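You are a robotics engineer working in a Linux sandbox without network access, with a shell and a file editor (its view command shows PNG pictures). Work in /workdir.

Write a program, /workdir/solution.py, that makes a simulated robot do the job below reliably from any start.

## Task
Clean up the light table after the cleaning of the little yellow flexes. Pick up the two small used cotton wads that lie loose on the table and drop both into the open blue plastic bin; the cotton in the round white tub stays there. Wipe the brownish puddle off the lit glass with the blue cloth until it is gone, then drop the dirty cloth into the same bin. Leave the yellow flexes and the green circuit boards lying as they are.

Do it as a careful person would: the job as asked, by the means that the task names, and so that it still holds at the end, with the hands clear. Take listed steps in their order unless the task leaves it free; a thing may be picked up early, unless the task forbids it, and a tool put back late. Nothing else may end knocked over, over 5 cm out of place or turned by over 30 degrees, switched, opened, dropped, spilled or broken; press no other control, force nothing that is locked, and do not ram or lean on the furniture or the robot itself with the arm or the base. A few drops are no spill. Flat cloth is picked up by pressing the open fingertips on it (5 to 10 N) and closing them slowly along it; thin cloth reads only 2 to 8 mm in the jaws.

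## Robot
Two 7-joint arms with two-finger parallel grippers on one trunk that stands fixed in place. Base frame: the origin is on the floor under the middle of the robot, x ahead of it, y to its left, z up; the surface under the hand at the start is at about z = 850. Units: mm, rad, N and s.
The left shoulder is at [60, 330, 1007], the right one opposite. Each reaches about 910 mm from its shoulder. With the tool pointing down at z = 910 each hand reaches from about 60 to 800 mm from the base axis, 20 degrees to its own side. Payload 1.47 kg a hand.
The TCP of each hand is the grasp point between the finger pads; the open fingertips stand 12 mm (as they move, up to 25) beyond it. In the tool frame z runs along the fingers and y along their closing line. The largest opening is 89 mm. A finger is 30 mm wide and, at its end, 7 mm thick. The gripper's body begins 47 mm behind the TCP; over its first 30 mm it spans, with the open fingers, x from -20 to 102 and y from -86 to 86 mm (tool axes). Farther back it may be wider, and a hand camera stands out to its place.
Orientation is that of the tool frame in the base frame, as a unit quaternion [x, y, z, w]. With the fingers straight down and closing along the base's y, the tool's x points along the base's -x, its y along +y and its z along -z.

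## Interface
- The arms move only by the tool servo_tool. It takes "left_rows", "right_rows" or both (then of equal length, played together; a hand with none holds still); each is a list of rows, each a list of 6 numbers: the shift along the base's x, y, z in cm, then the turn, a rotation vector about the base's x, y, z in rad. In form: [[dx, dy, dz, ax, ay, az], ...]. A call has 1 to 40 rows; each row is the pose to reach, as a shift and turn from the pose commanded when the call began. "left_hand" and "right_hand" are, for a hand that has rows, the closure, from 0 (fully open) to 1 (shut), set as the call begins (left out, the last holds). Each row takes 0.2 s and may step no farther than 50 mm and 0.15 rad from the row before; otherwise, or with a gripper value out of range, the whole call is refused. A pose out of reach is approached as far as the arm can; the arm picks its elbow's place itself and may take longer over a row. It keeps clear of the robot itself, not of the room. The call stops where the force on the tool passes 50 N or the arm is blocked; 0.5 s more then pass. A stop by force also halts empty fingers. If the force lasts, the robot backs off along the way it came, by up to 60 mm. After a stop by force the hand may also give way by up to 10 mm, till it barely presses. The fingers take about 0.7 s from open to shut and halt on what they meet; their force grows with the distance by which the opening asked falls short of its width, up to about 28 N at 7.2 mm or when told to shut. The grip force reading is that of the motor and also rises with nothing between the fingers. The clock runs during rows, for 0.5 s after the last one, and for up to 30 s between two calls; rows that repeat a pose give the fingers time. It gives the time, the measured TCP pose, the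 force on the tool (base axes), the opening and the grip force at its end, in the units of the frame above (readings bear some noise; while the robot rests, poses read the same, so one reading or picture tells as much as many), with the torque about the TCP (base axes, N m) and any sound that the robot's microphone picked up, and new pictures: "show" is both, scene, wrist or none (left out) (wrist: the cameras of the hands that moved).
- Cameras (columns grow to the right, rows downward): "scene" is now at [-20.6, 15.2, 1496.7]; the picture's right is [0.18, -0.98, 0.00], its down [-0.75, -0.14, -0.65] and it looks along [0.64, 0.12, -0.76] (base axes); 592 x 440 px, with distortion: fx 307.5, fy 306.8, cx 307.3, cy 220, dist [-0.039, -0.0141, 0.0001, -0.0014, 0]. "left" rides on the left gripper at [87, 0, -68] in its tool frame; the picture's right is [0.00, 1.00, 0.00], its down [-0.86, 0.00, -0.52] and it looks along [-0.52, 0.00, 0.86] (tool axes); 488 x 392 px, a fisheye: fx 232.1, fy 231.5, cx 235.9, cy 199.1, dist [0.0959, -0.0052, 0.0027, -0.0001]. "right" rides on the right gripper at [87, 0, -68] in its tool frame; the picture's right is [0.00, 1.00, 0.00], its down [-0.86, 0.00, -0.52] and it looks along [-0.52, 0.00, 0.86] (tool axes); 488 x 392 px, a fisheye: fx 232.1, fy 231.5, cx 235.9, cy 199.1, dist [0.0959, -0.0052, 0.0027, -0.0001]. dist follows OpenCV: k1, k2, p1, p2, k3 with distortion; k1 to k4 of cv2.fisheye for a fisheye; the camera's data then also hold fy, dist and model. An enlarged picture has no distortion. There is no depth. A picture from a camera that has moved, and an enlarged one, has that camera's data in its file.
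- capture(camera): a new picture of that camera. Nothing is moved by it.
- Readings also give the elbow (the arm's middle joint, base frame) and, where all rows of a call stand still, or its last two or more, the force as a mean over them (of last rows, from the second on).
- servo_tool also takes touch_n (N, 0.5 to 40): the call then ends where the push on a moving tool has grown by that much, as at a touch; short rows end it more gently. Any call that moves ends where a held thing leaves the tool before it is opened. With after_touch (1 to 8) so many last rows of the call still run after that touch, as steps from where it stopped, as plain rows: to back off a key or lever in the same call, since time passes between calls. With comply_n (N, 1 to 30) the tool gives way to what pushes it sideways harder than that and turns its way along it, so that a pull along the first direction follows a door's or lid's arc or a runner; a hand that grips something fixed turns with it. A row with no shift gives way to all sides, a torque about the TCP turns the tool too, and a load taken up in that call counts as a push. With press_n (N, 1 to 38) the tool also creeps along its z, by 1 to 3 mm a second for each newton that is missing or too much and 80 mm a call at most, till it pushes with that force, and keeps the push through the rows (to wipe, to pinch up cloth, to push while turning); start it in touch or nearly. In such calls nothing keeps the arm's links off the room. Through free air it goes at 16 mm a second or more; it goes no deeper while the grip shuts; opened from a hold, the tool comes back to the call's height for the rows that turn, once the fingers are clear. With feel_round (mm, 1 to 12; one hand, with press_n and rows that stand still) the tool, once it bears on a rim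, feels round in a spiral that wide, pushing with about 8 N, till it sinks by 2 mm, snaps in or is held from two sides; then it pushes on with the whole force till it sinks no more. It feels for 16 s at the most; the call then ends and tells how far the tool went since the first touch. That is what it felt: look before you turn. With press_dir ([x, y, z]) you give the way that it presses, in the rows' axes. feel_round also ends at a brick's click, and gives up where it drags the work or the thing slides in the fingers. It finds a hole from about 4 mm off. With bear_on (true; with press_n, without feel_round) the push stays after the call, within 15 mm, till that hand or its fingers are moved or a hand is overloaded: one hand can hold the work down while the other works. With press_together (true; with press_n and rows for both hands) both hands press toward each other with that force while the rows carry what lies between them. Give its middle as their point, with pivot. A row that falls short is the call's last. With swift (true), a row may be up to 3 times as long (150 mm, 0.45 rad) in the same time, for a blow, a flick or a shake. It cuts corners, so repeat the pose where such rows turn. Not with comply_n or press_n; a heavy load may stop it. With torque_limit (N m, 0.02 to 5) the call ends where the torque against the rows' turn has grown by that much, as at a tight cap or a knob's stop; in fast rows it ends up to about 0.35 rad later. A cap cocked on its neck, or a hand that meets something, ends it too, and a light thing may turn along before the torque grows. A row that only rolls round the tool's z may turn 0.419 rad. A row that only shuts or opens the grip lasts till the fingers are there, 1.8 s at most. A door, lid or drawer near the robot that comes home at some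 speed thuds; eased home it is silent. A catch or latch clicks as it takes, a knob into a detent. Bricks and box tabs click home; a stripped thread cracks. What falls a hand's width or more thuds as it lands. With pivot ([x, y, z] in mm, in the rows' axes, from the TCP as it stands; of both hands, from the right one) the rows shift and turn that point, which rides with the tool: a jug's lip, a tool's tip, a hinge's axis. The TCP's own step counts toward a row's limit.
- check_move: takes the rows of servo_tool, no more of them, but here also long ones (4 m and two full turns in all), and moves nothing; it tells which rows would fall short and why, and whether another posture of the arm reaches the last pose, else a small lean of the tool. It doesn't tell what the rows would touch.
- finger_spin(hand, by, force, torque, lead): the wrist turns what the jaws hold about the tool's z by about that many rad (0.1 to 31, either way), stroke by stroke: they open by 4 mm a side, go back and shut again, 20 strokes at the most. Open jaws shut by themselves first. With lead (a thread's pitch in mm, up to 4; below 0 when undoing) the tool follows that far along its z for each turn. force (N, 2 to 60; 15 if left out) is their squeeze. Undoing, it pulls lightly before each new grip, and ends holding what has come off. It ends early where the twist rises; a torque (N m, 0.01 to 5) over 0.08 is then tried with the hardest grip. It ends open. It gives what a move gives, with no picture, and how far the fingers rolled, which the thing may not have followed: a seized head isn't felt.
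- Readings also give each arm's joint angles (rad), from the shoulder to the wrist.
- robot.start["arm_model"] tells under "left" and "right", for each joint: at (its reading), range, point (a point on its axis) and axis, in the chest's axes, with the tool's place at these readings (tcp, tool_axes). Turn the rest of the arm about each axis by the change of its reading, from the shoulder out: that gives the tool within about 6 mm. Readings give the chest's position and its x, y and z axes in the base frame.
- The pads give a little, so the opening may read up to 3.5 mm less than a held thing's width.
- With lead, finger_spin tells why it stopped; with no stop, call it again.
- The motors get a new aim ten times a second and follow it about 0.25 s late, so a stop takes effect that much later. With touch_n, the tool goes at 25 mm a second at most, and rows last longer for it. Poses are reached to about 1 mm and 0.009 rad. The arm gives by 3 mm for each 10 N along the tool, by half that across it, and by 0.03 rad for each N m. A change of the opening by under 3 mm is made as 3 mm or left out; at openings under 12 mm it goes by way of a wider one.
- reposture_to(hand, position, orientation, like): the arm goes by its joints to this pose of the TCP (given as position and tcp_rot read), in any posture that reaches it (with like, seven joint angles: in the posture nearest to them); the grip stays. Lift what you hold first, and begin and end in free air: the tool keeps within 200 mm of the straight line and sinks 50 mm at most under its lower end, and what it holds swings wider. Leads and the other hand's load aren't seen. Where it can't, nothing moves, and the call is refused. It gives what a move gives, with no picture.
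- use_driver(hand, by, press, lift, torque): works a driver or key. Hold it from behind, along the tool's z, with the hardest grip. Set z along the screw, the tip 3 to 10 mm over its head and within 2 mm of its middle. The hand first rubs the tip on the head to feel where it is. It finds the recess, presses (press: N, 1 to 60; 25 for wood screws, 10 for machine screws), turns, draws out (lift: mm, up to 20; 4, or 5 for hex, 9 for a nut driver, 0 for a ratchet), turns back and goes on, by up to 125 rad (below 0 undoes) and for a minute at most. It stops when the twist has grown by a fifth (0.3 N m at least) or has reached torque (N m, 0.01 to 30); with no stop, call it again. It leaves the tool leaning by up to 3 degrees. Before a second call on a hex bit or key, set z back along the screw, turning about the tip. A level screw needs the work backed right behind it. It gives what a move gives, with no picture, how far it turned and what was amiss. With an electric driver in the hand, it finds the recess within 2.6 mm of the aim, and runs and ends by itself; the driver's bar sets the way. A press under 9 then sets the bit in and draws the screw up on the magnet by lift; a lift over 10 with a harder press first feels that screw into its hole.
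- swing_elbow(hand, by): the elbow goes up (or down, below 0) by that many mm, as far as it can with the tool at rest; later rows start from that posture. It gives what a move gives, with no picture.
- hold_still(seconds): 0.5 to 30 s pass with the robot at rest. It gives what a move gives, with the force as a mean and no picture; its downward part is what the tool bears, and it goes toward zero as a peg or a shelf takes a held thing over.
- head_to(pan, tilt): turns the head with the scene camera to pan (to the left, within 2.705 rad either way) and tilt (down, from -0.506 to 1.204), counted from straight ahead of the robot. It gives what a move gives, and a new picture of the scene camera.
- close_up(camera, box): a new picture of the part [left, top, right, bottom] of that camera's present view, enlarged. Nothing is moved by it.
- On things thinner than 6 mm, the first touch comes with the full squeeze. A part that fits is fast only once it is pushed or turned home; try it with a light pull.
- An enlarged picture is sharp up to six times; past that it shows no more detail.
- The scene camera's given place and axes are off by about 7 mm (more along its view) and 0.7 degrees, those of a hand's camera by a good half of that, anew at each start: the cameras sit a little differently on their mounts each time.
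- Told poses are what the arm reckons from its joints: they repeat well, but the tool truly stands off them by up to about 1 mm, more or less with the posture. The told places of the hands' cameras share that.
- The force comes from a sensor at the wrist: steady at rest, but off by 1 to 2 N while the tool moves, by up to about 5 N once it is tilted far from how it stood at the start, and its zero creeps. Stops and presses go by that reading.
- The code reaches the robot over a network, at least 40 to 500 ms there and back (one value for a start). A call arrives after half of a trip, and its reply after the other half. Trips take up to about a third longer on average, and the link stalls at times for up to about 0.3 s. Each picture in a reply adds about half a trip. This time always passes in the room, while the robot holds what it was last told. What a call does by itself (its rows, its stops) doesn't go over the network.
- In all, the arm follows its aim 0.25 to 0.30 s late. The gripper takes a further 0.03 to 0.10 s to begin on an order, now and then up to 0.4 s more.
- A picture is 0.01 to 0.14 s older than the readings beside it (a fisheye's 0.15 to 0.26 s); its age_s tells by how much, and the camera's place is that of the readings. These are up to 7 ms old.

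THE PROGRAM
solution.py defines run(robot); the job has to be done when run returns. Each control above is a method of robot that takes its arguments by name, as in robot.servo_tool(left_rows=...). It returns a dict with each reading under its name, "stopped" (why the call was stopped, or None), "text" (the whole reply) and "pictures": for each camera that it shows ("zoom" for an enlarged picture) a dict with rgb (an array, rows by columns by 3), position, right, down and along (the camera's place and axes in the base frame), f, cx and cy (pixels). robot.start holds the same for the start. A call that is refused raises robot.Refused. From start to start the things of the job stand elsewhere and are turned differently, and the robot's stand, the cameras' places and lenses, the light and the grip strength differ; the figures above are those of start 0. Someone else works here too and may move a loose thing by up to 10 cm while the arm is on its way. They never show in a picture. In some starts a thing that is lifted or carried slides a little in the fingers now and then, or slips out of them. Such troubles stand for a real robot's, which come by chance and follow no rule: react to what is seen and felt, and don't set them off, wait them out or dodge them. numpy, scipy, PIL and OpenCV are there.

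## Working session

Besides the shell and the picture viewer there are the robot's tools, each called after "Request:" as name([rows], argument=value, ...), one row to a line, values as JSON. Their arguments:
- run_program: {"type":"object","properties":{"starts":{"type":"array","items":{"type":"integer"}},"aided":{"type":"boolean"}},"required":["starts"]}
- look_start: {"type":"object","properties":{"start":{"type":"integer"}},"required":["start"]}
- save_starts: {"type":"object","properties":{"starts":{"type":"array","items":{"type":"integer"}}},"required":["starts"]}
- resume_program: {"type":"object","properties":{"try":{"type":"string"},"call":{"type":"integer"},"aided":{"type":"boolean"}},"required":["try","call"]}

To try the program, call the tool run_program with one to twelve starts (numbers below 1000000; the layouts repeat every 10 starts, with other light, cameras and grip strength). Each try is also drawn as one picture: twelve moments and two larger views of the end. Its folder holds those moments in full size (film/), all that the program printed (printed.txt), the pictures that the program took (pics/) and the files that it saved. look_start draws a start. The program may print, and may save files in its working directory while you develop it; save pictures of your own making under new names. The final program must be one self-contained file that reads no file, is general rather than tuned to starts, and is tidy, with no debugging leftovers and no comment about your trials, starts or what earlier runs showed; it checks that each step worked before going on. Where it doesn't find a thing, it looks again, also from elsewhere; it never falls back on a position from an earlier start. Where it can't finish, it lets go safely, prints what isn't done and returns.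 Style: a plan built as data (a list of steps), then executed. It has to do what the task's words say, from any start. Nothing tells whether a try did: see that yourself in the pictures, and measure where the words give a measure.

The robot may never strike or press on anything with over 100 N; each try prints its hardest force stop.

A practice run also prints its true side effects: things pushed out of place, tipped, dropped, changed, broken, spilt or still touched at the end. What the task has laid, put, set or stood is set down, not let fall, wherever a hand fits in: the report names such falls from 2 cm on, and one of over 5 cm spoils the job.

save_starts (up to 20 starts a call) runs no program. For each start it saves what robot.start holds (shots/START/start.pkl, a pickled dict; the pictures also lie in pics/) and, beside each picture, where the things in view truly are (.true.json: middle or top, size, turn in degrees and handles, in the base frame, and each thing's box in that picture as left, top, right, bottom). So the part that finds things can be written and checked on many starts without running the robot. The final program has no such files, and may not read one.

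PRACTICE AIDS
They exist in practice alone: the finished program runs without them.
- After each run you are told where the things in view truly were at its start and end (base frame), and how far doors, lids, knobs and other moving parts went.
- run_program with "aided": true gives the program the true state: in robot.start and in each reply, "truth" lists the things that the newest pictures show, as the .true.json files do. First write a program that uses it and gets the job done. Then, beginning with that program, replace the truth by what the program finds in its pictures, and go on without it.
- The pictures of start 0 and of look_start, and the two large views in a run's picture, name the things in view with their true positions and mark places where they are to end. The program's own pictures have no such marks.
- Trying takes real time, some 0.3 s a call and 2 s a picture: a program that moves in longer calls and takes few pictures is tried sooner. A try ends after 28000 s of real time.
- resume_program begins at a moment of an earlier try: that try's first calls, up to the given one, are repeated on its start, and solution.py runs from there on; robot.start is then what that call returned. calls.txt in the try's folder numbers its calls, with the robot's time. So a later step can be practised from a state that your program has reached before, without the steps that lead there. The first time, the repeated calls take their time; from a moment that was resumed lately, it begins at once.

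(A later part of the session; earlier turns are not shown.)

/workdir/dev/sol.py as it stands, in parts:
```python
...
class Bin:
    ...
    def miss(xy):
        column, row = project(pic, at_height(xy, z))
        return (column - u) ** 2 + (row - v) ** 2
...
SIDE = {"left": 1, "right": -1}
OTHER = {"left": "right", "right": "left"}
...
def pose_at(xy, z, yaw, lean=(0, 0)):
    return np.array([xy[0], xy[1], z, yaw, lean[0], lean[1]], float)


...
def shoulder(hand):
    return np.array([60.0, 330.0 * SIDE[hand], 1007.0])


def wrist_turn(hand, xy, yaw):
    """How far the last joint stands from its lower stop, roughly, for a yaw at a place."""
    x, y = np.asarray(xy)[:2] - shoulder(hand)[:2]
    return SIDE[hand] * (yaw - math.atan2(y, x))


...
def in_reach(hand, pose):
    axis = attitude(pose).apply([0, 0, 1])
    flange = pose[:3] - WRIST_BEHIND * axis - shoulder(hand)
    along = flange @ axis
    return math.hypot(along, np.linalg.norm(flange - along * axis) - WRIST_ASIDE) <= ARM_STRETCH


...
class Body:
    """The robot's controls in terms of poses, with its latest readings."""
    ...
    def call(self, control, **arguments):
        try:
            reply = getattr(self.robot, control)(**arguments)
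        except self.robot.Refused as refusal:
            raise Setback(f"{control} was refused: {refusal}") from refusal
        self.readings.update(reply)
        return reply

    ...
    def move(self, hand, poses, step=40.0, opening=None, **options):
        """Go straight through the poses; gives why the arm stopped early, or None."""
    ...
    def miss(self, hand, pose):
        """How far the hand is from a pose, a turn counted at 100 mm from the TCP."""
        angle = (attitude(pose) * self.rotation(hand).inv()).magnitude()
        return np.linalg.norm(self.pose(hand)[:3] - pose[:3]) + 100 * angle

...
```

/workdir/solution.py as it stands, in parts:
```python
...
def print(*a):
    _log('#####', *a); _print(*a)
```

View /workdir/runs/017_start5/film.png

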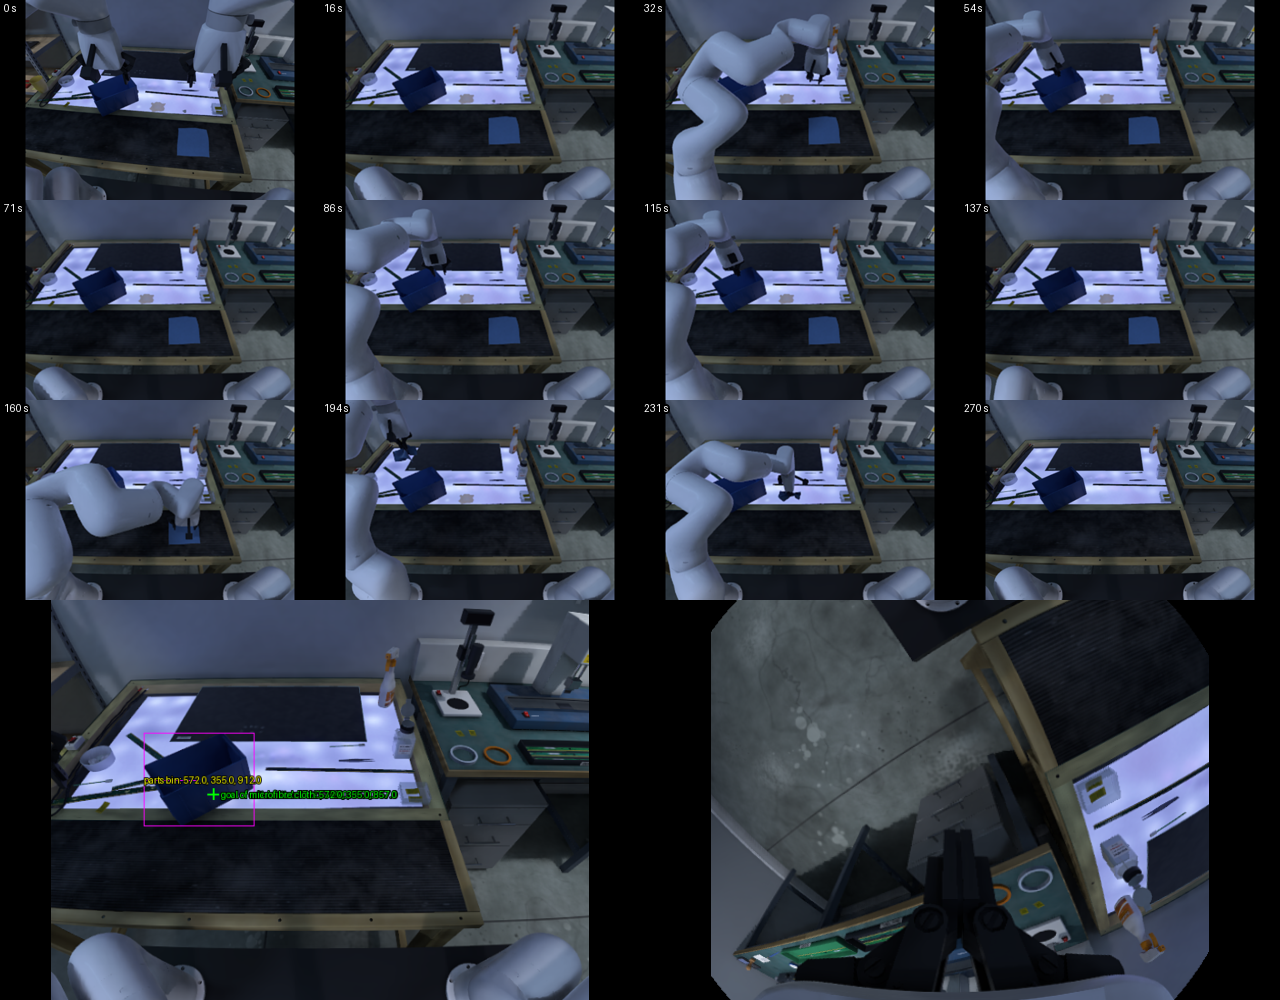

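Request:
run_program(starts=[4,9,21,22,23,25,26,27,28,30], aided=true)

```text
start 4: the simulator could not run this start; take another

start 9: the simulator could not run this start; take another

start 21: the program ran to its end; ended at 478 s after 231 calls; force stops 0; side effects: none; picture: runs/018_start21/film.png
truly, at the start (base frame, mm): used cotton wad middle [530.0, -111.0, 853.0]; parts bin middle [361.0, 245.0, 912.0], turned 22.0 degrees; cotton wad middle [608.0, 210.0, 854.0]; microfibre cloth middle [343.0, -152.0, 851.0], its own corners [[266.0, -78.0, 851.0], [270.0, -225.0, 851.0], [417.0, -225.0, 851.0], [413.0, -78.0, 851.0]], 100% lying open; curled end of the flex middle [539.0, -325.0, 856.0], turned to 1.3 degrees (shut 0.0, open 80.0); clear flex box middle [555.0, -310.0, 864.0], turned -90.0 degrees; curled end of the flex middle [573.0, -323.0, 856.0], turned to 1.3 degrees (shut 0.0, open 80.0); middle of the flex middle [572.0, -310.0, 854.0], turned to 0.0 degrees (shut 0.0, open 80.0); driver flex middle [571.0, -297.0, 854.0], turned -87.0 degrees
truly, at the end (base frame, mm): used cotton wad middle [358.0, 259.0, 866.0]; parts bin middle [361.0, 245.0, 912.0], turned 22.0 degrees; cotton wad middle [358.0, 258.0, 858.0]; microfibre cloth middle [349.0, 251.0, 867.0], its own corners [[351.0, 174.0, 855.0], [403.0, 204.0, 855.0], [361.0, 302.0, 856.0], [312.0, 288.0, 855.0]], 42% lying open; driver flex middle [499.0, 614.0, 850.0], turned -18.0 degrees; curled end of the flex middle [539.0, -325.0, 856.0], turned to 1.3 degrees (shut 0.0, open 80.0); middle of the flex middle [512.0, 610.0, 850.0], turned to 0.0 degrees (shut 0.0, open 80.0); curled end of the flex middle [524.0, 606.0, 852.0],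 turned to 1.3 degrees (shut 0.0, open 80.0); middle of the flex middle [540.0, -312.0, 854.0], turned to 0.0 degrees (shut 0.0, open 80.0); driver flex middle [541.0, -299.0, 854.0], turned -94.0 degrees; clear flex box middle [555.0, -310.0, 864.0], turned -90.0 degrees
truly, parts that move: curled end of the flex turns from 0 (shut) to 80 (open) degrees: 1.3 at the start, 1.3 to 1.3 on the way, 1.3 at the end; curled end of the flex turns from 0 (shut) to 80 (open) degrees: 1.3 at the start, 1.3 to 1.3 on the way, 1.3 at the end; middle of the flex turns from 0 (shut) to 80 (open) degrees: 0 at the start, 0 to 0 on the way, 0 at the end; middle of the flex turns from 0 (shut) to 80 (open) degrees: 0 at the start, 0 to 0 on the way, 0 at the end; curled end of the flex turns from 0 (shut) to 80 (open) degrees: 1.3 at the start, 1.3 to 1.3 on the way, 1.3 at the end; middle of the flex turns from 0 (shut) to 80 (open) degrees: 0 at the start, 0 to 0 on the way, 0 at the end; curled end of the flex turns from 0 (shut) to 80 (open) degrees: 1.3 at the start, 1.3 to 1.3 on the way, 1.3 at the end; middle of the flex turns from 0 (shut) to 80 (open) degrees: 0 at the start, 0 to 0 on the way, 0 at the end
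Done: the bin is found.
Setback: reposture_to was refused: it found no way there; nothing moved.
Setback: the wad is not to be seen in the bin.
Done: the first cotton wad is in the bin.
Setback: the wad is not to be seen in the bin.
Done: the second cotton wad is in the bin.
Done: the puddle is wiped off the glass.
Done: the cloth is in the bin.
Done: the hands are clear.

start 22: the program ran to its end; ended at 208 s after 102 calls; force stops 0; side effects: none; picture: runs/018_start22/film.png
truly, at the start (base frame, mm): used cotton wad middle [530.0, -111.0, 853.0]; parts bin middle [341.0, 223.0, 912.0], turned 129.0 degrees; cotton wad middle [608.0, 210.0, 854.0]; microfibre cloth middle [343.0, -152.0, 851.0], its own corners [[266.0, -78.0, 851.0], [270.0, -225.0, 851.0], [417.0, -225.0, 851.0], [413.0, -78.0, 851.0]], 100% lying open; curled end of the flex middle [539.0, -325.0, 856.0], turned to 1.3 degrees (shut 0.0, open 80.0); middle of the flex middle [540.0, -312.0, 854.0], turned to 0.0 degrees (shut 0.0, open 80.0); clear flex box middle [555.0, -310.0, 864.0], turned -90.0 degrees; curled end of the flex middle [573.0, -323.0, 856.0], turned to 1.3 degrees (shut 0.0, open 80.0); middle of the flex middle [572.0, -310.0, 854.0], turned to 0.0 degrees (shut 0.0, open 80.0); driver flex middle [571.0, -297.0, 854.0], turned -87.0 degrees; driver flex middle [597.0, 254.0, 850.0], turned -28.0 degrees; middle of the flex middle [608.0, 247.0, 850.0], turned to 0.0 degrees (shut 0.0, open 80.0); curled end of the flex middle [620.0, 241.0, 852.0], turned to 1.3 degrees (shut 0.0, open 80.0)
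truly, at the end (base frame, mm): used cotton wad middle [328.0, 211.0, 857.0]; parts bin middle [341.0, 223.0, 912.0], turned 129.0 degrees; cotton wad middle [350.0, 219.0, 859.0]; microfibre cloth middle [343.0, -152.0, 851.0], its own corners [[266.0, -78.0, 851.0], [270.0, -225.0, 851.0], [417.0, -225.0, 851.0], [413.0, -78.0, 851.0]], 100% lying open; driver flex middle [499.0, 614.0, 850.0], turned -18.0 degrees; curled end of the flex middle [539.0, -325.0, 856.0], turned to 1.3 degrees (shut 0.0, open 80.0); middle of the flex middle [512.0, 610.0, 850.0], turned to 0.0 degrees (shut 0.0, open 80.0); curled end of the flex middle [524.0, 606.0, 852.0], turned to 1.3 degrees (shut 0.0, open 80.0); middle of the flex middle [540.0, -312.0, 854.0], turned to 0.0 degrees (shut 0.0, open 80.0); driver flex middle [541.0, -299.0, 854.0], turned -94.0 degrees; clear flex box middle [555.0, -310.0, 864.0], turned -90.0 degrees
truly, parts that move: curled end of the flex turns from 0 (shut) to 80 (open) degrees: 1.3 at the start, 1.3 to 1.3 on the way, 1.3 at the end; middle of the flex turns from 0 (shut) to 80 (open) degrees: 0 at the start, 0 to 0 on the way, 0 at the end; curled end of the flex turns from 0 (shut) to 80 (open) degrees: 1.3 at the start, 1.3 to 1.3 on the way, 1.3 at the end; middle of the flex turns from 0 (shut) to 80 (open) degrees: 0 at the start, 0 to 0 on the way, 0 at the end; middle of the flex turns from 0 (shut) to 80 (open) degrees: 0 at the start, 0 to 0 on the way, 0 at the end; curled end of the flex turns from 0 (shut) to 80 (open) degrees: 1.3 at the start, 1.3 to 1.3 on the way, 1.3 at the end; middle of the flex turns from 0 (shut) to 80 (open) degrees: 0 at the start, 0 to 0 on the way, 0 at the end; curled end of the flex turns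 from 0 (shut) to 80 (open) degrees: 1.3 at the start, 1.3 to 1.3 on the way, 1.3 at the end
Done: the bin is found.
Done: the first cotton wad is in the bin.
Done: the second cotton wad is in the bin.
Setback: the left arm does not get there (None).
Setback: the left arm does not get there (None).
Setback: the left arm does not get there (None).
Setback: the left arm does not get there (None).
Setback: the left arm does not get there (None).
Setback: the left arm does not get there (None).
Setback: the left arm does not get there (None).
NOT done: the puddle is wiped off the glass.
Setback: the left arm does not get there (None).
Setback: the left arm does not get there (None).
Setback: the left arm does not get there (None).
Setback: the left arm does not get there (None).
Setback: the left arm does not get there (None).
Setback: the left arm does not get there (None).
NOT done: the cloth is in the bin.
Setback: the left arm does not get there (None).
Setback: the left arm does not get there (None).
NOT done: the hands are clear.

start 23: the program ran to its end; ended at 614 s after 277 calls; force stops 0; side effects: none; picture: runs/018_start23/film.png
truly, at the start (base frame, mm): used cotton wad middle [530.0, -111.0, 853.0]; parts bin middle [380.0, 60.0, 912.0], turned 11.0 degrees; cotton wad middle [608.0, 210.0, 854.0]; microfibre cloth middle [343.0, -152.0, 851.0], its own corners [[266.0, -78.0, 851.0], [270.0, -225.0, 851.0], [417.0, -225.0, 851.0], [413.0, -78.0, 851.0]], 100% lying open
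truly, at the end (base frame, mm): parts bin middle [380.0, 60.0, 912.0], turned 11.0 degrees; microfibre cloth middle [372.0, 64.0, 865.0], its own corners [[350.0, 134.0, 855.0], [352.0, 28.0, 856.0], [399.0, -2.0, 855.0], [379.0, 131.0, 855.0]], 31% lying open; driver flex middle [499.0, 614.0, 850.0], turned -18.0 degrees; curled end of the flex middle [539.0, -325.0, 856.0], turned to 1.3 degrees (shut 0.0, open 80.0); curled end of the flex middle [524.0, 606.0, 852.0], turned to 1.3 degrees (shut 0.0, open 80.0); middle of the flex middle [540.0, -312.0, 854.0], turned to 0.0 degrees (shut 0.0, open 80.0); driver flex middle [541.0, -299.0, 854.0], turned -94.0 degrees; clear flex box middle [555.0, -310.0, 864.0], turned -90.0 degrees
truly, parts that move: middle of the flex turns from 0 (shut) to 80 (open) degrees: 0 at the start, 0 to 0 on the way, 0 at the end; curled end of the flex turns from 0 (shut) to 80 (open) degrees: 1.3 at the start, 1.3 to 1.3 on the way, 1.3 at the end; curled end of the flex turns from 0 (shut) to 80 (open) degrees: 1.3 at the start, 1.3 to 1.3 on the way, 1.3 at the end; middle of the flex turns from 0 (shut) to 80 (open) degrees: 0 at the start, 0 to 0 on the way, 0 at the end; curled end of the flex turns from 0 (shut) to 80 (open) degrees: 1.3 at the start, 1.3 to 1.3 on the way, 1.3 at the end; middle of the flex turns from 0 (shut) to 80 (open) degrees: 0 at the start, 0 to 0 on the way, 0 at the end; middle of the flex turns from 0 (shut) to 80 (open) degrees: 0 at the start, 0 to 0 on the way, 0 at the end; curled end of the flex turns from 0 (shut) to 80 (open) degrees: 1.3 at the start, 1.3 to 1.3 on the way, 1.3 at the end
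Done: the bin is found.
Done: the first cotton wad is in the bin.
Setback: the wad is not to be seen in the bin.
Done: the second cotton wad is in the bin.
Setback: the glass is hidden there.
Setback: the glass is hidden there.
Setback: the glass is hidden there.
Setback: the glass is hidden there.
Setback: the glass is hidden there.
Setback: the glass is hidden there.
Setback: the glass is hidden there.
NOT done: the puddle is wiped off the glass.
Done: the cloth is in the bin.
Done: the hands are clear.

start 25: the program ran to its end; ended at 331 s after 170 calls; force stops 0; side effects: none; picture: runs/018_start25/film.png
truly, at the start (base frame, mm): used cotton wad middle [530.0, -61.0, 853.0]; parts bin middle [572.0, 355.0, 912.0], turned -141.0 degrees; cotton wad middle [666.0, 250.0, 854.0]; microfibre cloth middle [343.0, -102.0, 851.0], its own corners [[266.0, -28.0, 851.0], [270.0, -175.0, 851.0], [417.0, -175.0, 851.0], [413.0, -28.0, 851.0]], 100% lying open
truly, at the end (base frame, mm): parts bin middle [572.0, 355.0, 912.0], turned -141.0 degrees; cotton wad middle [583.0, 357.0, 862.0]; microfibre cloth middle [569.0, 339.0, 865.0], its own corners [[599.0, 264.0, 855.0], [636.0, 321.0, 855.0], [589.0, 398.0, 856.0], [530.0, 367.0, 855.0]], 43% lying open
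truly, parts that move: curled end of the flex turns from 0 (shut) to 80 (open) degrees: 1.3 at the start, 1.3 to 1.3 on the way, 1.3 at the end; middle of the flex turns from 0 (shut) to 80 (open) degrees: 0 at the start, 0 to 0 on the way, 0 at the end; tweezer leg turns from 0 (shut) to 4 (open) degrees: -0 at the start, -0 to -0 on the way, -0 at the end; solvent dish slides from 0 (shut) to 6 (open) mm: -0 at the start, -0 to -0 on the way, -0 at the end; dispenser lid turns from 0 (shut) to 115 (open) degrees: 115 at the start, 115 to 115 on the way, 115 at the end; middle of the flex turns from 0 (shut) to 80 (open) degrees: 0 at the start, 0 to 0 on the way, 0 at the end; middle of the flex turns from 0 (shut) to 80 (open) degrees: 0 at the start, 0 to 0 on the way, 0 at the end; curled end of the flex turns from 0 (shut) to 80 (open) degrees: 1.3 at the start, 1.3 to 1.3 on the way, 1.3 at the end
Done: the bin is found.
Done: the first cotton wad is in the bin.
Setback: the wad is not to be seen in the bin.
Done: the second cotton wad is in the bin.
Done: the puddle is wiped off the glass.
Done: the cloth is in the bin.
Done: the hands are clear.

start 26: the program ran to its end; ended at 291 s after 118 calls; force stops 0; side effects: none; picture: runs/018_start26/film.png
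truly, at the start (base frame, mm): used cotton wad middle [530.0, -111.0, 853.0]; parts bin middle [334.0, 76.0, 912.0], turned 81.0 degrees; cotton wad middle [608.0, 210.0, 854.0]; microfibre cloth middle [343.0, -152.0, 851.0], its own corners [[266.0, -78.0, 851.0], [270.0, -225.0, 851.0], [417.0, -225.0, 851.0], [413.0, -78.0, 851.0]], 100% lying open; driver flex middle [597.0, 253.0, 850.0], turned -28.0 degrees; driver flex middle [541.0, -299.0, 854.0], turned -94.0 degrees; middle of the flex middle [608.0, 247.0, 850.0], turned to 0.0 degrees (shut 0.0, open 80.0)
truly, at the end (base frame, mm): parts bin middle [334.0, 76.0, 912.0], turned 81.0 degrees; cotton wad middle [300.0, 74.0, 861.0]; microfibre cloth middle [327.0, 67.0, 869.0], its own corners [[386.0, 29.0, 855.0], [376.0, 93.0, 855.0], [256.0, 91.0, 855.0], [283.0, 66.0, 859.0]], 36% lying open; driver flex middle [499.0, 614.0, 850.0], turned -18.0 degrees; curled end of the flex middle [539.0, -325.0, 856.0], turned to 1.3 degrees (shut 0.0, open 80.0); middle of the flex middle [512.0, 610.0, 850.0], turned to 0.0 degrees (shut 0.0, open 80.0); curled end of the flex middle [525.0, 606.0, 852.0], turned to 1.3 degrees (shut 0.0, open 80.0); middle of the flex middle [540.0, -312.0, 854.0], turned to 0.0 degrees (shut 0.0, open 80.0); driver flex middle [541.0, -299.0, 854.0], turned -94.0 degrees; clear flex box middle [555.0, -310.0, 864.0], turned -90.0 degrees
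truly, parts that move: middle of the flex turns from 0 (shut) to 80 (open) degrees: 0 at the start, 0 to 0 on the way, 0 at the end; curled end of the flex turns from 0 (shut) to 80 (open) degrees: 1.3 at the start, 1.3 to 1.3 on the way, 1.3 at the end; curled end of the flex turns from 0 (shut) to 80 (open) degrees: 1.3 at the start, 1.3 to 1.3 on the way, 1.3 at the end; middle of the flex turns from 0 (shut) to 80 (open) degrees: 0 at the start, 0 to 0 on the way, 0 at the end; curled end of the flex turns from 0 (shut) to 80 (open) degrees: 1.3 at the start, 1.3 to 1.3 on the way, 1.3 at the end; middle of the flex turns from 0 (shut) to 80 (open) degrees: 0 at the start, 0 to 0 on the way, 0 at the end; middle of the flex turns from 0 (shut) to 80 (open) degrees: 0 at the start, 0 to 0 on the way, 0 at the end; curled end of the flex turns from 0 (shut) to 80 (open) degrees: 1.3 at the start, 1.3 to 1.3 on the way, 1.3 at the end
Done: the bin is found.
Done: the first cotton wad is in the bin.
Done: the second cotton wad is in the bin.
Done: the puddle is wiped off the glass.
Done: the cloth is in the bin.
Done: the hands are clear.

start 27: the program ran to its end; ended at 205 s after 104 calls; force stops 0; side effects: none; picture: runs/018_start27/film.png
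truly, at the start (base frame, mm): used cotton wad middle [530.0, -161.0, 853.0]; parts bin middle [310.0, 216.0, 912.0], turned 23.0 degrees; cotton wad middle [608.0, 160.0, 854.0]; microfibre cloth middle [343.0, -202.0, 851.0], its own corners [[266.0, -128.0, 851.0], [270.0, -275.0, 851.0], [417.0, -275.0, 851.0], [413.0, -128.0, 851.0]], 100% lying open; curled end of the flex middle [539.0, -375.0, 856.0], turned to 1.3 degrees (shut 0.0, open 80.0); clear flex box middle [555.0, -360.0, 864.0], turned -90.0 degrees; driver flex middle [571.0, -347.0, 854.0], turned -87.0 degrees; middle of the flex middle [572.0, -360.0, 854.0], turned to 0.0 degrees (shut 0.0, open 80.0); curled end of the flex middle [573.0, -373.0, 856.0], turned to 1.3 degrees (shut 0.0, open 80.0); driver flex middle [597.0, 204.0, 850.0], turned -28.0 degrees; middle of the flex middle [608.0, 197.0, 850.0], turned to 0.0 degrees (shut 0.0, open 80.0); curled end of the flex middle [620.0, 191.0, 852.0], turned to 1.3 degrees (shut 0.0, open 80.0)
truly, at the end (base frame, mm): used cotton wad middle [307.0, 231.0, 857.0]; parts bin middle [310.0, 216.0, 912.0], turned 23.0 degrees; cotton wad middle [293.0, 208.0, 859.0]; microfibre cloth middle [343.0, -202.0, 851.0], its own corners [[266.0, -128.0, 851.0], [270.0, -275.0, 851.0], [417.0, -275.0, 851.0], [413.0, -128.0, 851.0]], 100% lying open; curled end of the flex middle [539.0, -375.0, 856.0], turned to 1.3 degrees (shut 0.0, open 80.0); curled end of the flex middle [524.0, 556.0, 852.0], turned to 1.3 degrees (shut 0.0, open 80.0); middle of the flex middle [540.0, -362.0, 854.0], turned to 0.0 degrees (shut 0.0, open 80.0); driver flex middle [541.0, -349.0, 854.0], turned -94.0 degrees; clear flex box middle [555.0, -360.0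, 864.0], turned -90.0 degrees; curled end of the flex middle [573.0, -373.0, 856.0], turned to 1.3 degrees (shut 0.0, open 80.0); middle of the flex middle [572.0, -360.0, 854.0], turned to 0.0 degrees (shut 0.0, open 80.0); driver flex middle [571.0, -347.0, 854.0], turned -87.0 degrees
truly, parts that move: curled end of the flex turns from 0 (shut) to 80 (open) degrees: 1.3 at the start, 1.3 to 1.3 on the way, 1.3 at the end; middle of the flex turns from 0 (shut) to 80 (open) degrees: 0 at the start, 0 to 0 on the way, 0 at the end; curled end of the flex turns from 0 (shut) to 80 (open) degrees: 1.3 at the start, 1.3 to 1.3 on the way, 1.3 at the end; middle of the flex turns from 0 (shut) to 80 (open) degrees: 0 at the start, 0 to 0 on the way, 0 at the end; curled end of the flex turns from 0 (shut) to 80 (open) degrees: 1.3 at the start, 1.3 to 1.3 on the way, 1.3 at the end; middle of the flex turns from 0 (shut) to 80 (open) degrees: 0 at the start, 0 to 0 on the way, 0 at the end; curled end of the flex turns from 0 (shut) to 80 (open) degrees: 1.3 at the start, 1.3 to 1.3 on the way, 1.3 at the end; middle of the flex turns from 0 (shut) to 80 (open) degrees: 0 at the start, 0 to 0 on the way, 0 at the end
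Done: the bin is found.
Setback: the bin has moved.
Done: the first cotton wad is in the bin.
Done: the second cotton wad is in the bin.
Setback: the left arm does not get there (None).
Setback: the left arm does not get there (None).
Setback: the left arm does not get there (None).
Setback: the left arm does not get there (None).
Setback: the left arm does not get there (None).
Setback: the left arm does not get there (None).
Setback: the left arm does not get there (None).
NOT done: the puddle is wiped off the glass.
Setback: the left arm does not get there (None).
Setback: the left arm does not get there (None).
Setback: the left arm does not get there (None).
Setback: the left arm does not get there (None).
Setback: the left arm does not get there (None).
Setback: the left arm does not get there (None).
NOT done: the cloth is in the bin.
Setback: the left arm does not get there (None).
Setback: the left arm does not get there (None).
NOT done: the hands are clear.

start 28: the program ran to its end; ended at 118 s after 94 calls; force stops 0; side effects: none; picture: runs/018_start28/film.png
truly, at the start (base frame, mm): used cotton wad middle [530.0, -211.0, 853.0]; parts bin middle [262.0, 62.0, 912.0], turned 8.0 degrees; cotton wad middle [608.0, 110.0, 854.0]; microfibre cloth middle [343.0, -252.0, 851.0], its own corners [[266.0, -178.0, 851.0], [270.0, -325.0, 851.0], [417.0, -325.0, 851.0], [413.0, -178.0, 851.0]], 100% lying open
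truly, at the end (base frame, mm): used cotton wad middle [271.0, 70.0, 857.0]; parts bin middle [262.0, 62.0, 912.0], turned 8.0 degrees; cotton wad middle [608.0, 110.0, 854.0]; microfibre cloth middle [343.0, -252.0, 851.0], its own corners [[266.0, -178.0, 851.0], [270.0, -325.0, 851.0], [417.0, -325.0, 851.0], [413.0, -178.0, 851.0]], 100% lying open; curled end of the flex middle [539.0, -425.0, 856.0], turned to 1.3 degrees (shut 0.0, open 80.0); curled end of the flex middle [525.0, 506.0, 852.0], turned to 1.3 degrees (shut 0.0, open 80.0); middle of the flex middle [540.0, -412.0, 854.0], turned to 0.0 degrees (shut 0.0, open 80.0); driver flex middle [541.0, -399.0, 854.0], turned -94.0 degrees; clear flex box middle [555.0, -410.0, 864.0], turned -90.0 degrees; curled end of the flex middle [573.0, -423.0, 856.0], turned to 1.3 degrees (shut 0.0, open 80.0); middle of the flex middle [572.0, -410.0, 854.0], turned to 0.0 degrees (shut 0.0, open 80.0); driver flex middle [571.0, -397.0, 854.0], turned -87.0 degrees; notched circuit board middle [564.0, 522.0, 851.0], turned -79.0 degrees
truly, parts that move: middle of the flex turns from 0 (shut) to 80 (open) degrees: 0 at the start, 0 to 0 on the way, 0 at the end; curled end of the flex turns from 0 (shut) to 80 (open) degrees: 1.3 at the start, 1.3 to 1.3 on the way, 1.3 at the end; curled end of the flex turns from 0 (shut) to 80 (open) degrees: 1.3 at the start, 1.3 to 1.3 on the way, 1.3 at the end; curled end of the flex turns from 0 (shut) to 80 (open) degrees: 1.3 at the start, 1.3 to 1.3 on the way, 1.3 at the end; curled end of the flex turns from 0 (shut) to 80 (open) degrees: 1.3 at the start, 1.3 to 1.3 on the way, 1.3 at the end; middle of the flex turns from 0 (shut) to 80 (open) degrees: 0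 at the start, 0 to 0 on the way, 0 at the end; middle of the flex turns from 0 (shut) to 80 (open) degrees: 0 at the start, 0 to 0 on the way, 0 at the end; middle of the flex turns from 0 (shut) to 80 (open) degrees: 0 at the start, 0 to 0 on the way, 0 at the end
Done: the bin is found.
Done: the first cotton wad is in the bin.
Setback: the right arm does not get there (None).
Setback: the right arm does not get there (None).
Setback: the right arm does not get there (None).
Setback: the right arm does not get there (None).
Setback: the right arm does not get there (None).
Setback: the right arm does not get there (None).
NOT done: the second cotton wad is in the bin.
Setback: the right arm does not get there (None).
Setback: the right arm does not get there (None).
Setback: the right arm does not get there (None).
Setback: the right arm does not get there (None).
Setback: the right arm does not get there (None).
Setback: the right arm does not get there (None).
Setback: the right arm does not get there (None).
NOT done: the puddle is wiped off the glass.
Setback: the right arm does not get there (None).
Setback: the right arm does not get there (None).
Setback: the right arm does not get there (None).
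Setback: the right arm does not get there (None).
Setback: the right arm does not get there (None).
Setback: the right arm does not get there (None).
NOT done: the cloth is in the bin.
Setback: the right arm does not get there (None).
Setback: the right arm does not get there (None).
NOT done: the hands are clear.

start 30: the program ran to its end; ended at 253 s after 114 calls; force stops 0; side effects: none; picture: runs/018_start30/film.png
truly, at the start (base frame, mm): used cotton wad middle [530.0, -161.0, 853.0]; parts bin middle [332.0, 151.0, 912.0], turned 96.0 degrees; cotton wad middle [608.0, 160.0, 854.0]; microfibre cloth middle [343.0, -202.0, 851.0], its own corners [[266.0, -128.0, 851.0], [270.0, -275.0, 851.0], [417.0, -275.0, 851.0], [413.0, -128.0, 851.0]], 100% lying open
truly, at the end (base frame, mm): used cotton wad middle [319.0, 142.0, 857.0]; parts bin middle [332.0, 151.0, 912.0], turned 96.0 degrees; cotton wad middle [314.0, 180.0, 858.0]; microfibre cloth middle [321.0, 146.0, 867.0], its own corners [[386.0, 129.0, 856.0], [386.0, 168.0, 855.0], [284.0, 194.0, 855.0], [274.0, 121.0, 855.0]], 37% lying open; driver flex middle [499.0, 564.0, 850.0], turned -18.0 degrees; middle of the flex middle [512.0, 560.0, 850.0], turned to 0.0 degrees (shut 0.0, open 80.0); curled end of the flex middle [539.0, -375.0, 856.0], turned to 1.3 degrees (shut 0.0, open 80.0); curled end of the flex middle [524.0, 556.0, 852.0], turned to 1.3 degrees (shut 0.0, open 80.0); middle of the flex middle [540.0, -362.0, 854.0], turned to 0.0 degrees (shut 0.0, open 80.0); driver flex middle [541.0, -349.0, 854.0], turned -94.0 degrees; clear flex box middle [555.0, -360.0, 864.0], turned -90.0 degrees; curled end of the flex middle [573.0, -373.0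, 856.0], turned to 1.3 degrees (shut 0.0, open 80.0); middle of the flex middle [572.0, -360.0, 854.0], turned to 0.0 degrees (shut 0.0, open 80.0); driver flex middle [571.0, -347.0, 854.0], turned -87.0 degrees
truly, parts that move: middle of the flex turns from 0 (shut) to 80 (open) degrees: 0 at the start, 0 to 0 on the way, 0 at the end; curled end of the flex turns from 0 (shut) to 80 (open) degrees: 1.3 at the start, 1.3 to 1.3 on the way, 1.3 at the end; middle of the flex turns from 0 (shut) to 80 (open) degrees: 0 at the start, 0 to 0 on the way, 0 at the end; curled end of the flex turns from 0 (shut) to 80 (open) degrees: 1.3 at the start, 1.3 to 1.3 on the way, 1.3 at the end; curled end of the flex turns from 0 (shut) to 80 (open) degrees: 1.3 at the start, 1.3 to 1.3 on the way, 1.3 at the end; middle of the flex turns from 0 (shut) to 80 (open) degrees: 0 at the start, 0 to 0 on the way, 0 at the end; curled end of the flex turns from 0 (shut) to 80 (open) degrees: 1.3 at the start, 1.3 to 1.3 on the way, 1.3 at the end; middle of the flex turns from 0 (shut) to 80 (open) degrees: 0 at the start, 0 to 0 on the way, 0 at the end
Done: the bin is found.
Setback: reposture_to was refused: it found no way there; nothing moved.
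Done: the first cotton wad is in the bin.
Done: the second cotton wad is in the bin.
Done: the puddle is wiped off the glass.
Done: the cloth is in the bin.
Done: the hands are clear.
```

```bash
cd /workdir && for s in 22 27 28; do echo == $s; n=$(grep -n "does not get there" runs/018_start$s/log.txt | head -1 | cut -d: -f1); sed -n "$((n-12)),${n}p" runs/018_start$s/log.txt | grep " t=" | sed -e 's/F=.*el=/el=/' | cut -c1-170; done; for s in 21 30; do echo == $s; grep -B5 -A4 REFUSED runs/018_start$s/log.txt | grep " t=\|REF" | sed -e 's/F=.*el=/el=/' | cut -c1-170; done; grep -n -m3 -A6 "servo_tool" runs/018_start22/calls.txt | cut -c1-200 | head -5
```

```text
== 22
53 t=139.7 servo left n=2 {'left_hand': 0.4943820224719101} p=[333. 214. 936.] [ 2.24 -0.    0.  ] el=1219 j=[2.6, 0.9, -2.3, 2.6, 0.6, 1.3, -1.1]  
54 t=142.0 servo left n=6 {} p=[ 333.  214. 1031.] [2.24 0.   0.  ] el=1221 j=[2.5, 0.9, -2.5, 2.4, 0.5, 1.5, -1.1]  
55 t=144.3 servo left n=6 {} p=[ 328.  241. 1166.] [ 2.36 -0.   -0.  ] el=1249 j=[2.4, 0.8, -2.6, 2.0, 0.4, 1.9, -1.0]  
58 t=150.4 servo left n=15 {} p=[ 291.  443. 1190.] [ 0.6  -0.   -0.01] el=1275 j=[2.6, 0.6, -3.1, 1.9, 0.0, 1.8, -3.1]  
59 t=151.6 servo left n=2 {} p=[ 292.  442. 1190.] [ 0.61 -0.01  0.  ] el=1274 j=[2.6, 0.6, -3.1, 1.9, 0.0, 1.8, -3.0]  
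60 t=152.9 servo left n=2 {} p=[ 292.  442. 1190.] [ 0.6 -0.   0. ] el=1274 j=[2.6, 0.6, -3.1, 1.9, 0.0, 1.8, -3.1]  
== 27
55 t=143.8 servo left n=2 {'left_hand': 0.4943820224719101} p=[307. 229. 935.] [ 0.39  0.   -0.  ] el=1216 j=[2.7, 0.9, -2.5, 2.7, 0.6, 1.3, -2.9]  
56 t=146.0 servo left n=6 {} p=[ 306.  229. 1031.] [ 0.4  0.  -0. ] el=1218 j=[2.7, 0.9, -2.6, 2.5, 0.4, 1.5, -2.9]  
57 t=148.3 servo left n=6 {} p=[ 334.  228. 1167.] [ 0.52 -0.01 -0.  ] el=1260 j=[2.6, 0.7, -2.6, 1.9, 0.3, 1.8, -2.7]  
60 t=152.5 servo left n=7 {} p=[ 294.  430. 1189.] [0.55 0.   0.01] el=1273 j=[2.6, 0.6, -3.1, 2.0, 0.0, 1.8, -3.1]  
61 t=153.8 servo left n=2 {} p=[ 294.  432. 1189.] [ 0.55 -0.    0.01] el=1273 j=[2.6, 0.6, -3.1, 2.0, 0.0, 1.8, -3.1]  
62 t=155.0 servo left n=2 {} p=[ 294.  432. 1189.] [ 0.56 -0.    0.01] el=1273 j=[2.6, 0.6, -3.1, 2.0, 0.0, 1.8, -3.1]  
== 28
27 t=57.6 servo right n=2 {'right_hand': 0.4943820224719101} p=[268.  74. 935.] [ 0.15 -0.    0.  ] el=1257 j=[2.6, 0.6, -1.7, 2.1, 0.6, 1.2, -2.7]  
28 t=59.5 servo right n=6 {} p=[ 267.   74. 1031.] [ 0.15 -0.    0.  ] el=1264 j=[2.7, 0.6, -1.9, 1.9, 0.5, 1.4, -2.6]  
29 t=61.4 servo right n=6 {} p=[ 294.   66. 1168.] [0.26 0.01 0.  ] el=1283 j=[2.4, 0.4, -1.8, 1.5, 0.4, 1.7, -2.7]  
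32 t=65.0 servo right n=13 {} p=[ 291. -408. 1187.] [-0.49 -0.   -0.  ] el=1268 j=[2.7, 0.7, -3.1, 2.0, 0.1, 1.8, -3.1]  
33 t=65.8 servo right n=2 {} p=[ 291. -412. 1188.] [-0.5 -0.  -0. ] el=1269 j=[2.7, 0.7, -3.1, 2.0, 0.0, 1.8, -3.1]  
34 t=66.7 servo right n=2 {} p=[ 292. -419. 1188.] [-0.52 -0.   -0.01] el=1270 j=[2.6, 0.7, -3.1, 2.0, 0.0, 1.8, -3.1]  
== 21
22 t=49.0 servo right n=18 {} p=[ 431.  102. 1030.] [0.26 0.01 0.02] el=1197 j=[3.1, -0.9, -1.6, 1.4, -0.9, 1.6, -2.0]  
23 t=53.0 servo right n=16 {} p=[ 290. -451. 1190.] [-0.55 -0.    0.  ] el=1145 j=[1.5, -1.2, -0.5, 1.8, -0.7, 2.4, -1.8]  
   REFUSED reposture_to was refused: it found no way there; nothing moved
24 t=61.0 servo right n=31 {} p=[ 358.  260. 1030.] [0.37 0.01 0.03] el=1186 j=[1.2, 0.8, -0.1, 0.8, 0.1, 1.6, -2.4]  
== 30
22 t=48.8 servo right n=16 {} p=[ 330.  125. 1030.] [-1.35 -0.    0.01] el=1230 j=[3.1, -0.7, -1.6, 1.6, -0.7, 1.5, -0.3]  
23 t=52.7 servo right n=16 {} p=[ 290. -450. 1190.] [-0.55 -0.    0.  ] el=1104 j=[1.9, -1.4, -0.3, 1.7, -0.8, 2.7, -1.4]  
   REFUSED reposture_to was refused: it found no way there; nothing moved
24 t=59.4 servo right n=26 {} p=[ 316.  147. 1030.] [-1.46 -0.   -0.  ] el=1280 j=[1.6, 0.3, -0.6, 1.6, 0.1, 1.3, -0.7]  
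1:1 2.4 s servo_tool
2:2 4.1 s servo_tool
3:3 8.4 s servo_tool
4-4 12.7 s servo_tool
5-5 17.0 s servo_tool
```

```bash
cd /workdir && cat > dev/exp_arm.py <<'E'

def run(robot):
    body = Body(robot)
    f = open('log.txt', 'w')
    for hand, lo, hi, swing in EXP:
        rng = np.random.default_rng(5)
        s = SIDE[hand]
        body.move(OTHER[hand], [pose_at([290, -450 * s], 1190, -2.0 * s)])
        body.move(hand, [pose_at([290, 450 * s], 1190, 2.0 * s)])
        try: body.call("reposture_to", hand=hand, position=body.readings[hand + "_position"], orientation=body.readings[hand + "_tcp_rot"], like=[-0.4, -0.6, 0, 1.9, 0, 1.8, -1.6])
        except Setback as e: print('refused', file=f)
        print('==', hand, lo, hi, swing, np.round(body.readings[hand + "_joint angles"], 1), file=f)
        for k in range(36):
            while True:
                xy = np.array([rng.uniform(260, 690), s * rng.uniform(-240, 450)]) if k % 4 != 3 else np.array([290, 450 * s])
                z = rng.choice([1031, 1100, 1167]) if k % 4 != 3 else 1190
                d = xy - shoulder(hand)[:2]
                yaw = math.atan2(d[1], d[0]) + s * rng.uniform(lo, hi)
                pose = pose_at(xy, z, yaw)
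                if in_reach(hand, pose): break
            body.move(hand, [pose])
            j = np.round(body.readings[hand + "_joint angles"], 1).tolist(); el = body.readings[hand + '_elbow'][2]; m = body.miss(hand, pose)
            extra = ''
            if swing:
                try:
                    body.call("swing_elbow", hand=hand, by=150.0); extra = f"-> {np.round(body.readings[hand + '_joint angles'], 1).tolist()} {body.readings[hand + '_elbow'][2]:.0f}"
                except Setback as e: extra = str(e)[:60]
            print(k, f"t={body.readings['t']:.0f} r={np.linalg.norm(d):.0f} b={s*math.atan2(d[1], d[0]):.1f} z={z} wt={wrist_turn(hand, xy, yaw):.1f} miss={m:.0f} el={el:.0f}", j, extra, file=f)
E
(cat dev/sol.py; echo "EXP=[('left',1.0,5.2,False),('right',1.0,5.2,True)]"; cat dev/exp_arm.py) > solution.py
```

```text
(no output)
```

Request:
run_program(starts=[8], aided=true)

```text
start 8: the program ran to its end; ended at 359 s after 134 calls; force stops 0; side effects: none; picture: runs/019_start8/film.png
truly, at the start (base frame, mm): used cotton wad middle [530.0, -211.0, 853.0]; parts bin middle [262.0, 62.0, 912.0], turned 8.0 degrees; cotton wad middle [608.0, 110.0, 854.0]; microfibre cloth middle [343.0, -252.0, 851.0], its own corners [[266.0, -178.0, 851.0], [270.0, -325.0, 851.0], [417.0, -325.0, 851.0], [413.0, -178.0, 851.0]], 100% lying open
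truly, at the end (base frame, mm): used cotton wad middle [530.0, -211.0, 853.0]; parts bin middle [262.0, 62.0, 912.0], turned 8.0 degrees; cotton wad middle [608.0, 110.0, 854.0]; microfibre cloth middle [343.0, -252.0, 851.0], its own corners [[266.0, -178.0, 851.0], [270.0, -325.0, 851.0], [417.0, -325.0, 851.0], [413.0, -178.0, 851.0]], 100% lying open; driver flex middle [499.0, 514.0, 850.0], turned -18.0 degrees; middle of the flex middle [512.0, 510.0, 850.0], turned to 0.0 degrees (shut 0.0, open 80.0); curled end of the flex middle [524.0, 506.0, 852.0], turned to 1.3 degrees (shut 0.0, open 80.0); curled end of the flex middle [539.0, -425.0, 856.0], turned to 1.3 degrees (shut 0.0, open 80.0); middle of the flex middle [540.0, -412.0, 854.0], turned to 0.0 degrees (shut 0.0, open 80.0); driver flex middle [541.0, -399.0, 854.0], turned -94.0 degrees; clear flex box middle [555.0, -410.0, 864.0], turned -90.0 degrees; curled end of the flex middle [573.0, -423.0, 856.0], turned to 1.3 degrees (shut 0.0, open 80.0); middle of the flex middle [572.0, -410.0, 854.0], turned to 0.0 degrees (shut 0.0, open 80.0); driver flex middle [571.0, -397.0, 854.0], turned -87.0 degrees; notched circuit board middle [564.0, 522.0, 851.0], turned -79.0 degrees
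truly, parts that move: curled end of the flex turns from 0 (shut) to 80 (open) degrees: 1.3 at the start, 1.3 to 1.3 on the way, 1.3 at the end; middle of the flex turns from 0 (shut) to 80 (open) degrees: 0 at the start, 0 to 0 on the way, 0 at the end; curled end of the flex turns from 0 (shut) to 80 (open) degrees: 1.3 at the start, 1.3 to 1.3 on the way, 1.3 at the end; middle of the flex turns from 0 (shut) to 80 (open) degrees: 0 at the start, 0 to 0 on the way, 0 at the end; middle of the flex turns from 0 (shut) to 80 (open) degrees: 0 at the start, 0 to 0 on the way, 0 at the end; curled end of the flex turns from 0 (shut) to 80 (open) degrees: 1.3 at the start, 1.3 to 1.3 on the way, 1.3 at the end; middle of the flex turns from 0 (shut) to 80 (open) degrees: 0 at the start, 0 to 0 on the way, 0 at the end; curled end of the flex turns from 0 (shut) to 80 (open) degrees: 1.3 at the start, 1.3 to 1.3 on the way, 1.3 at the end
```

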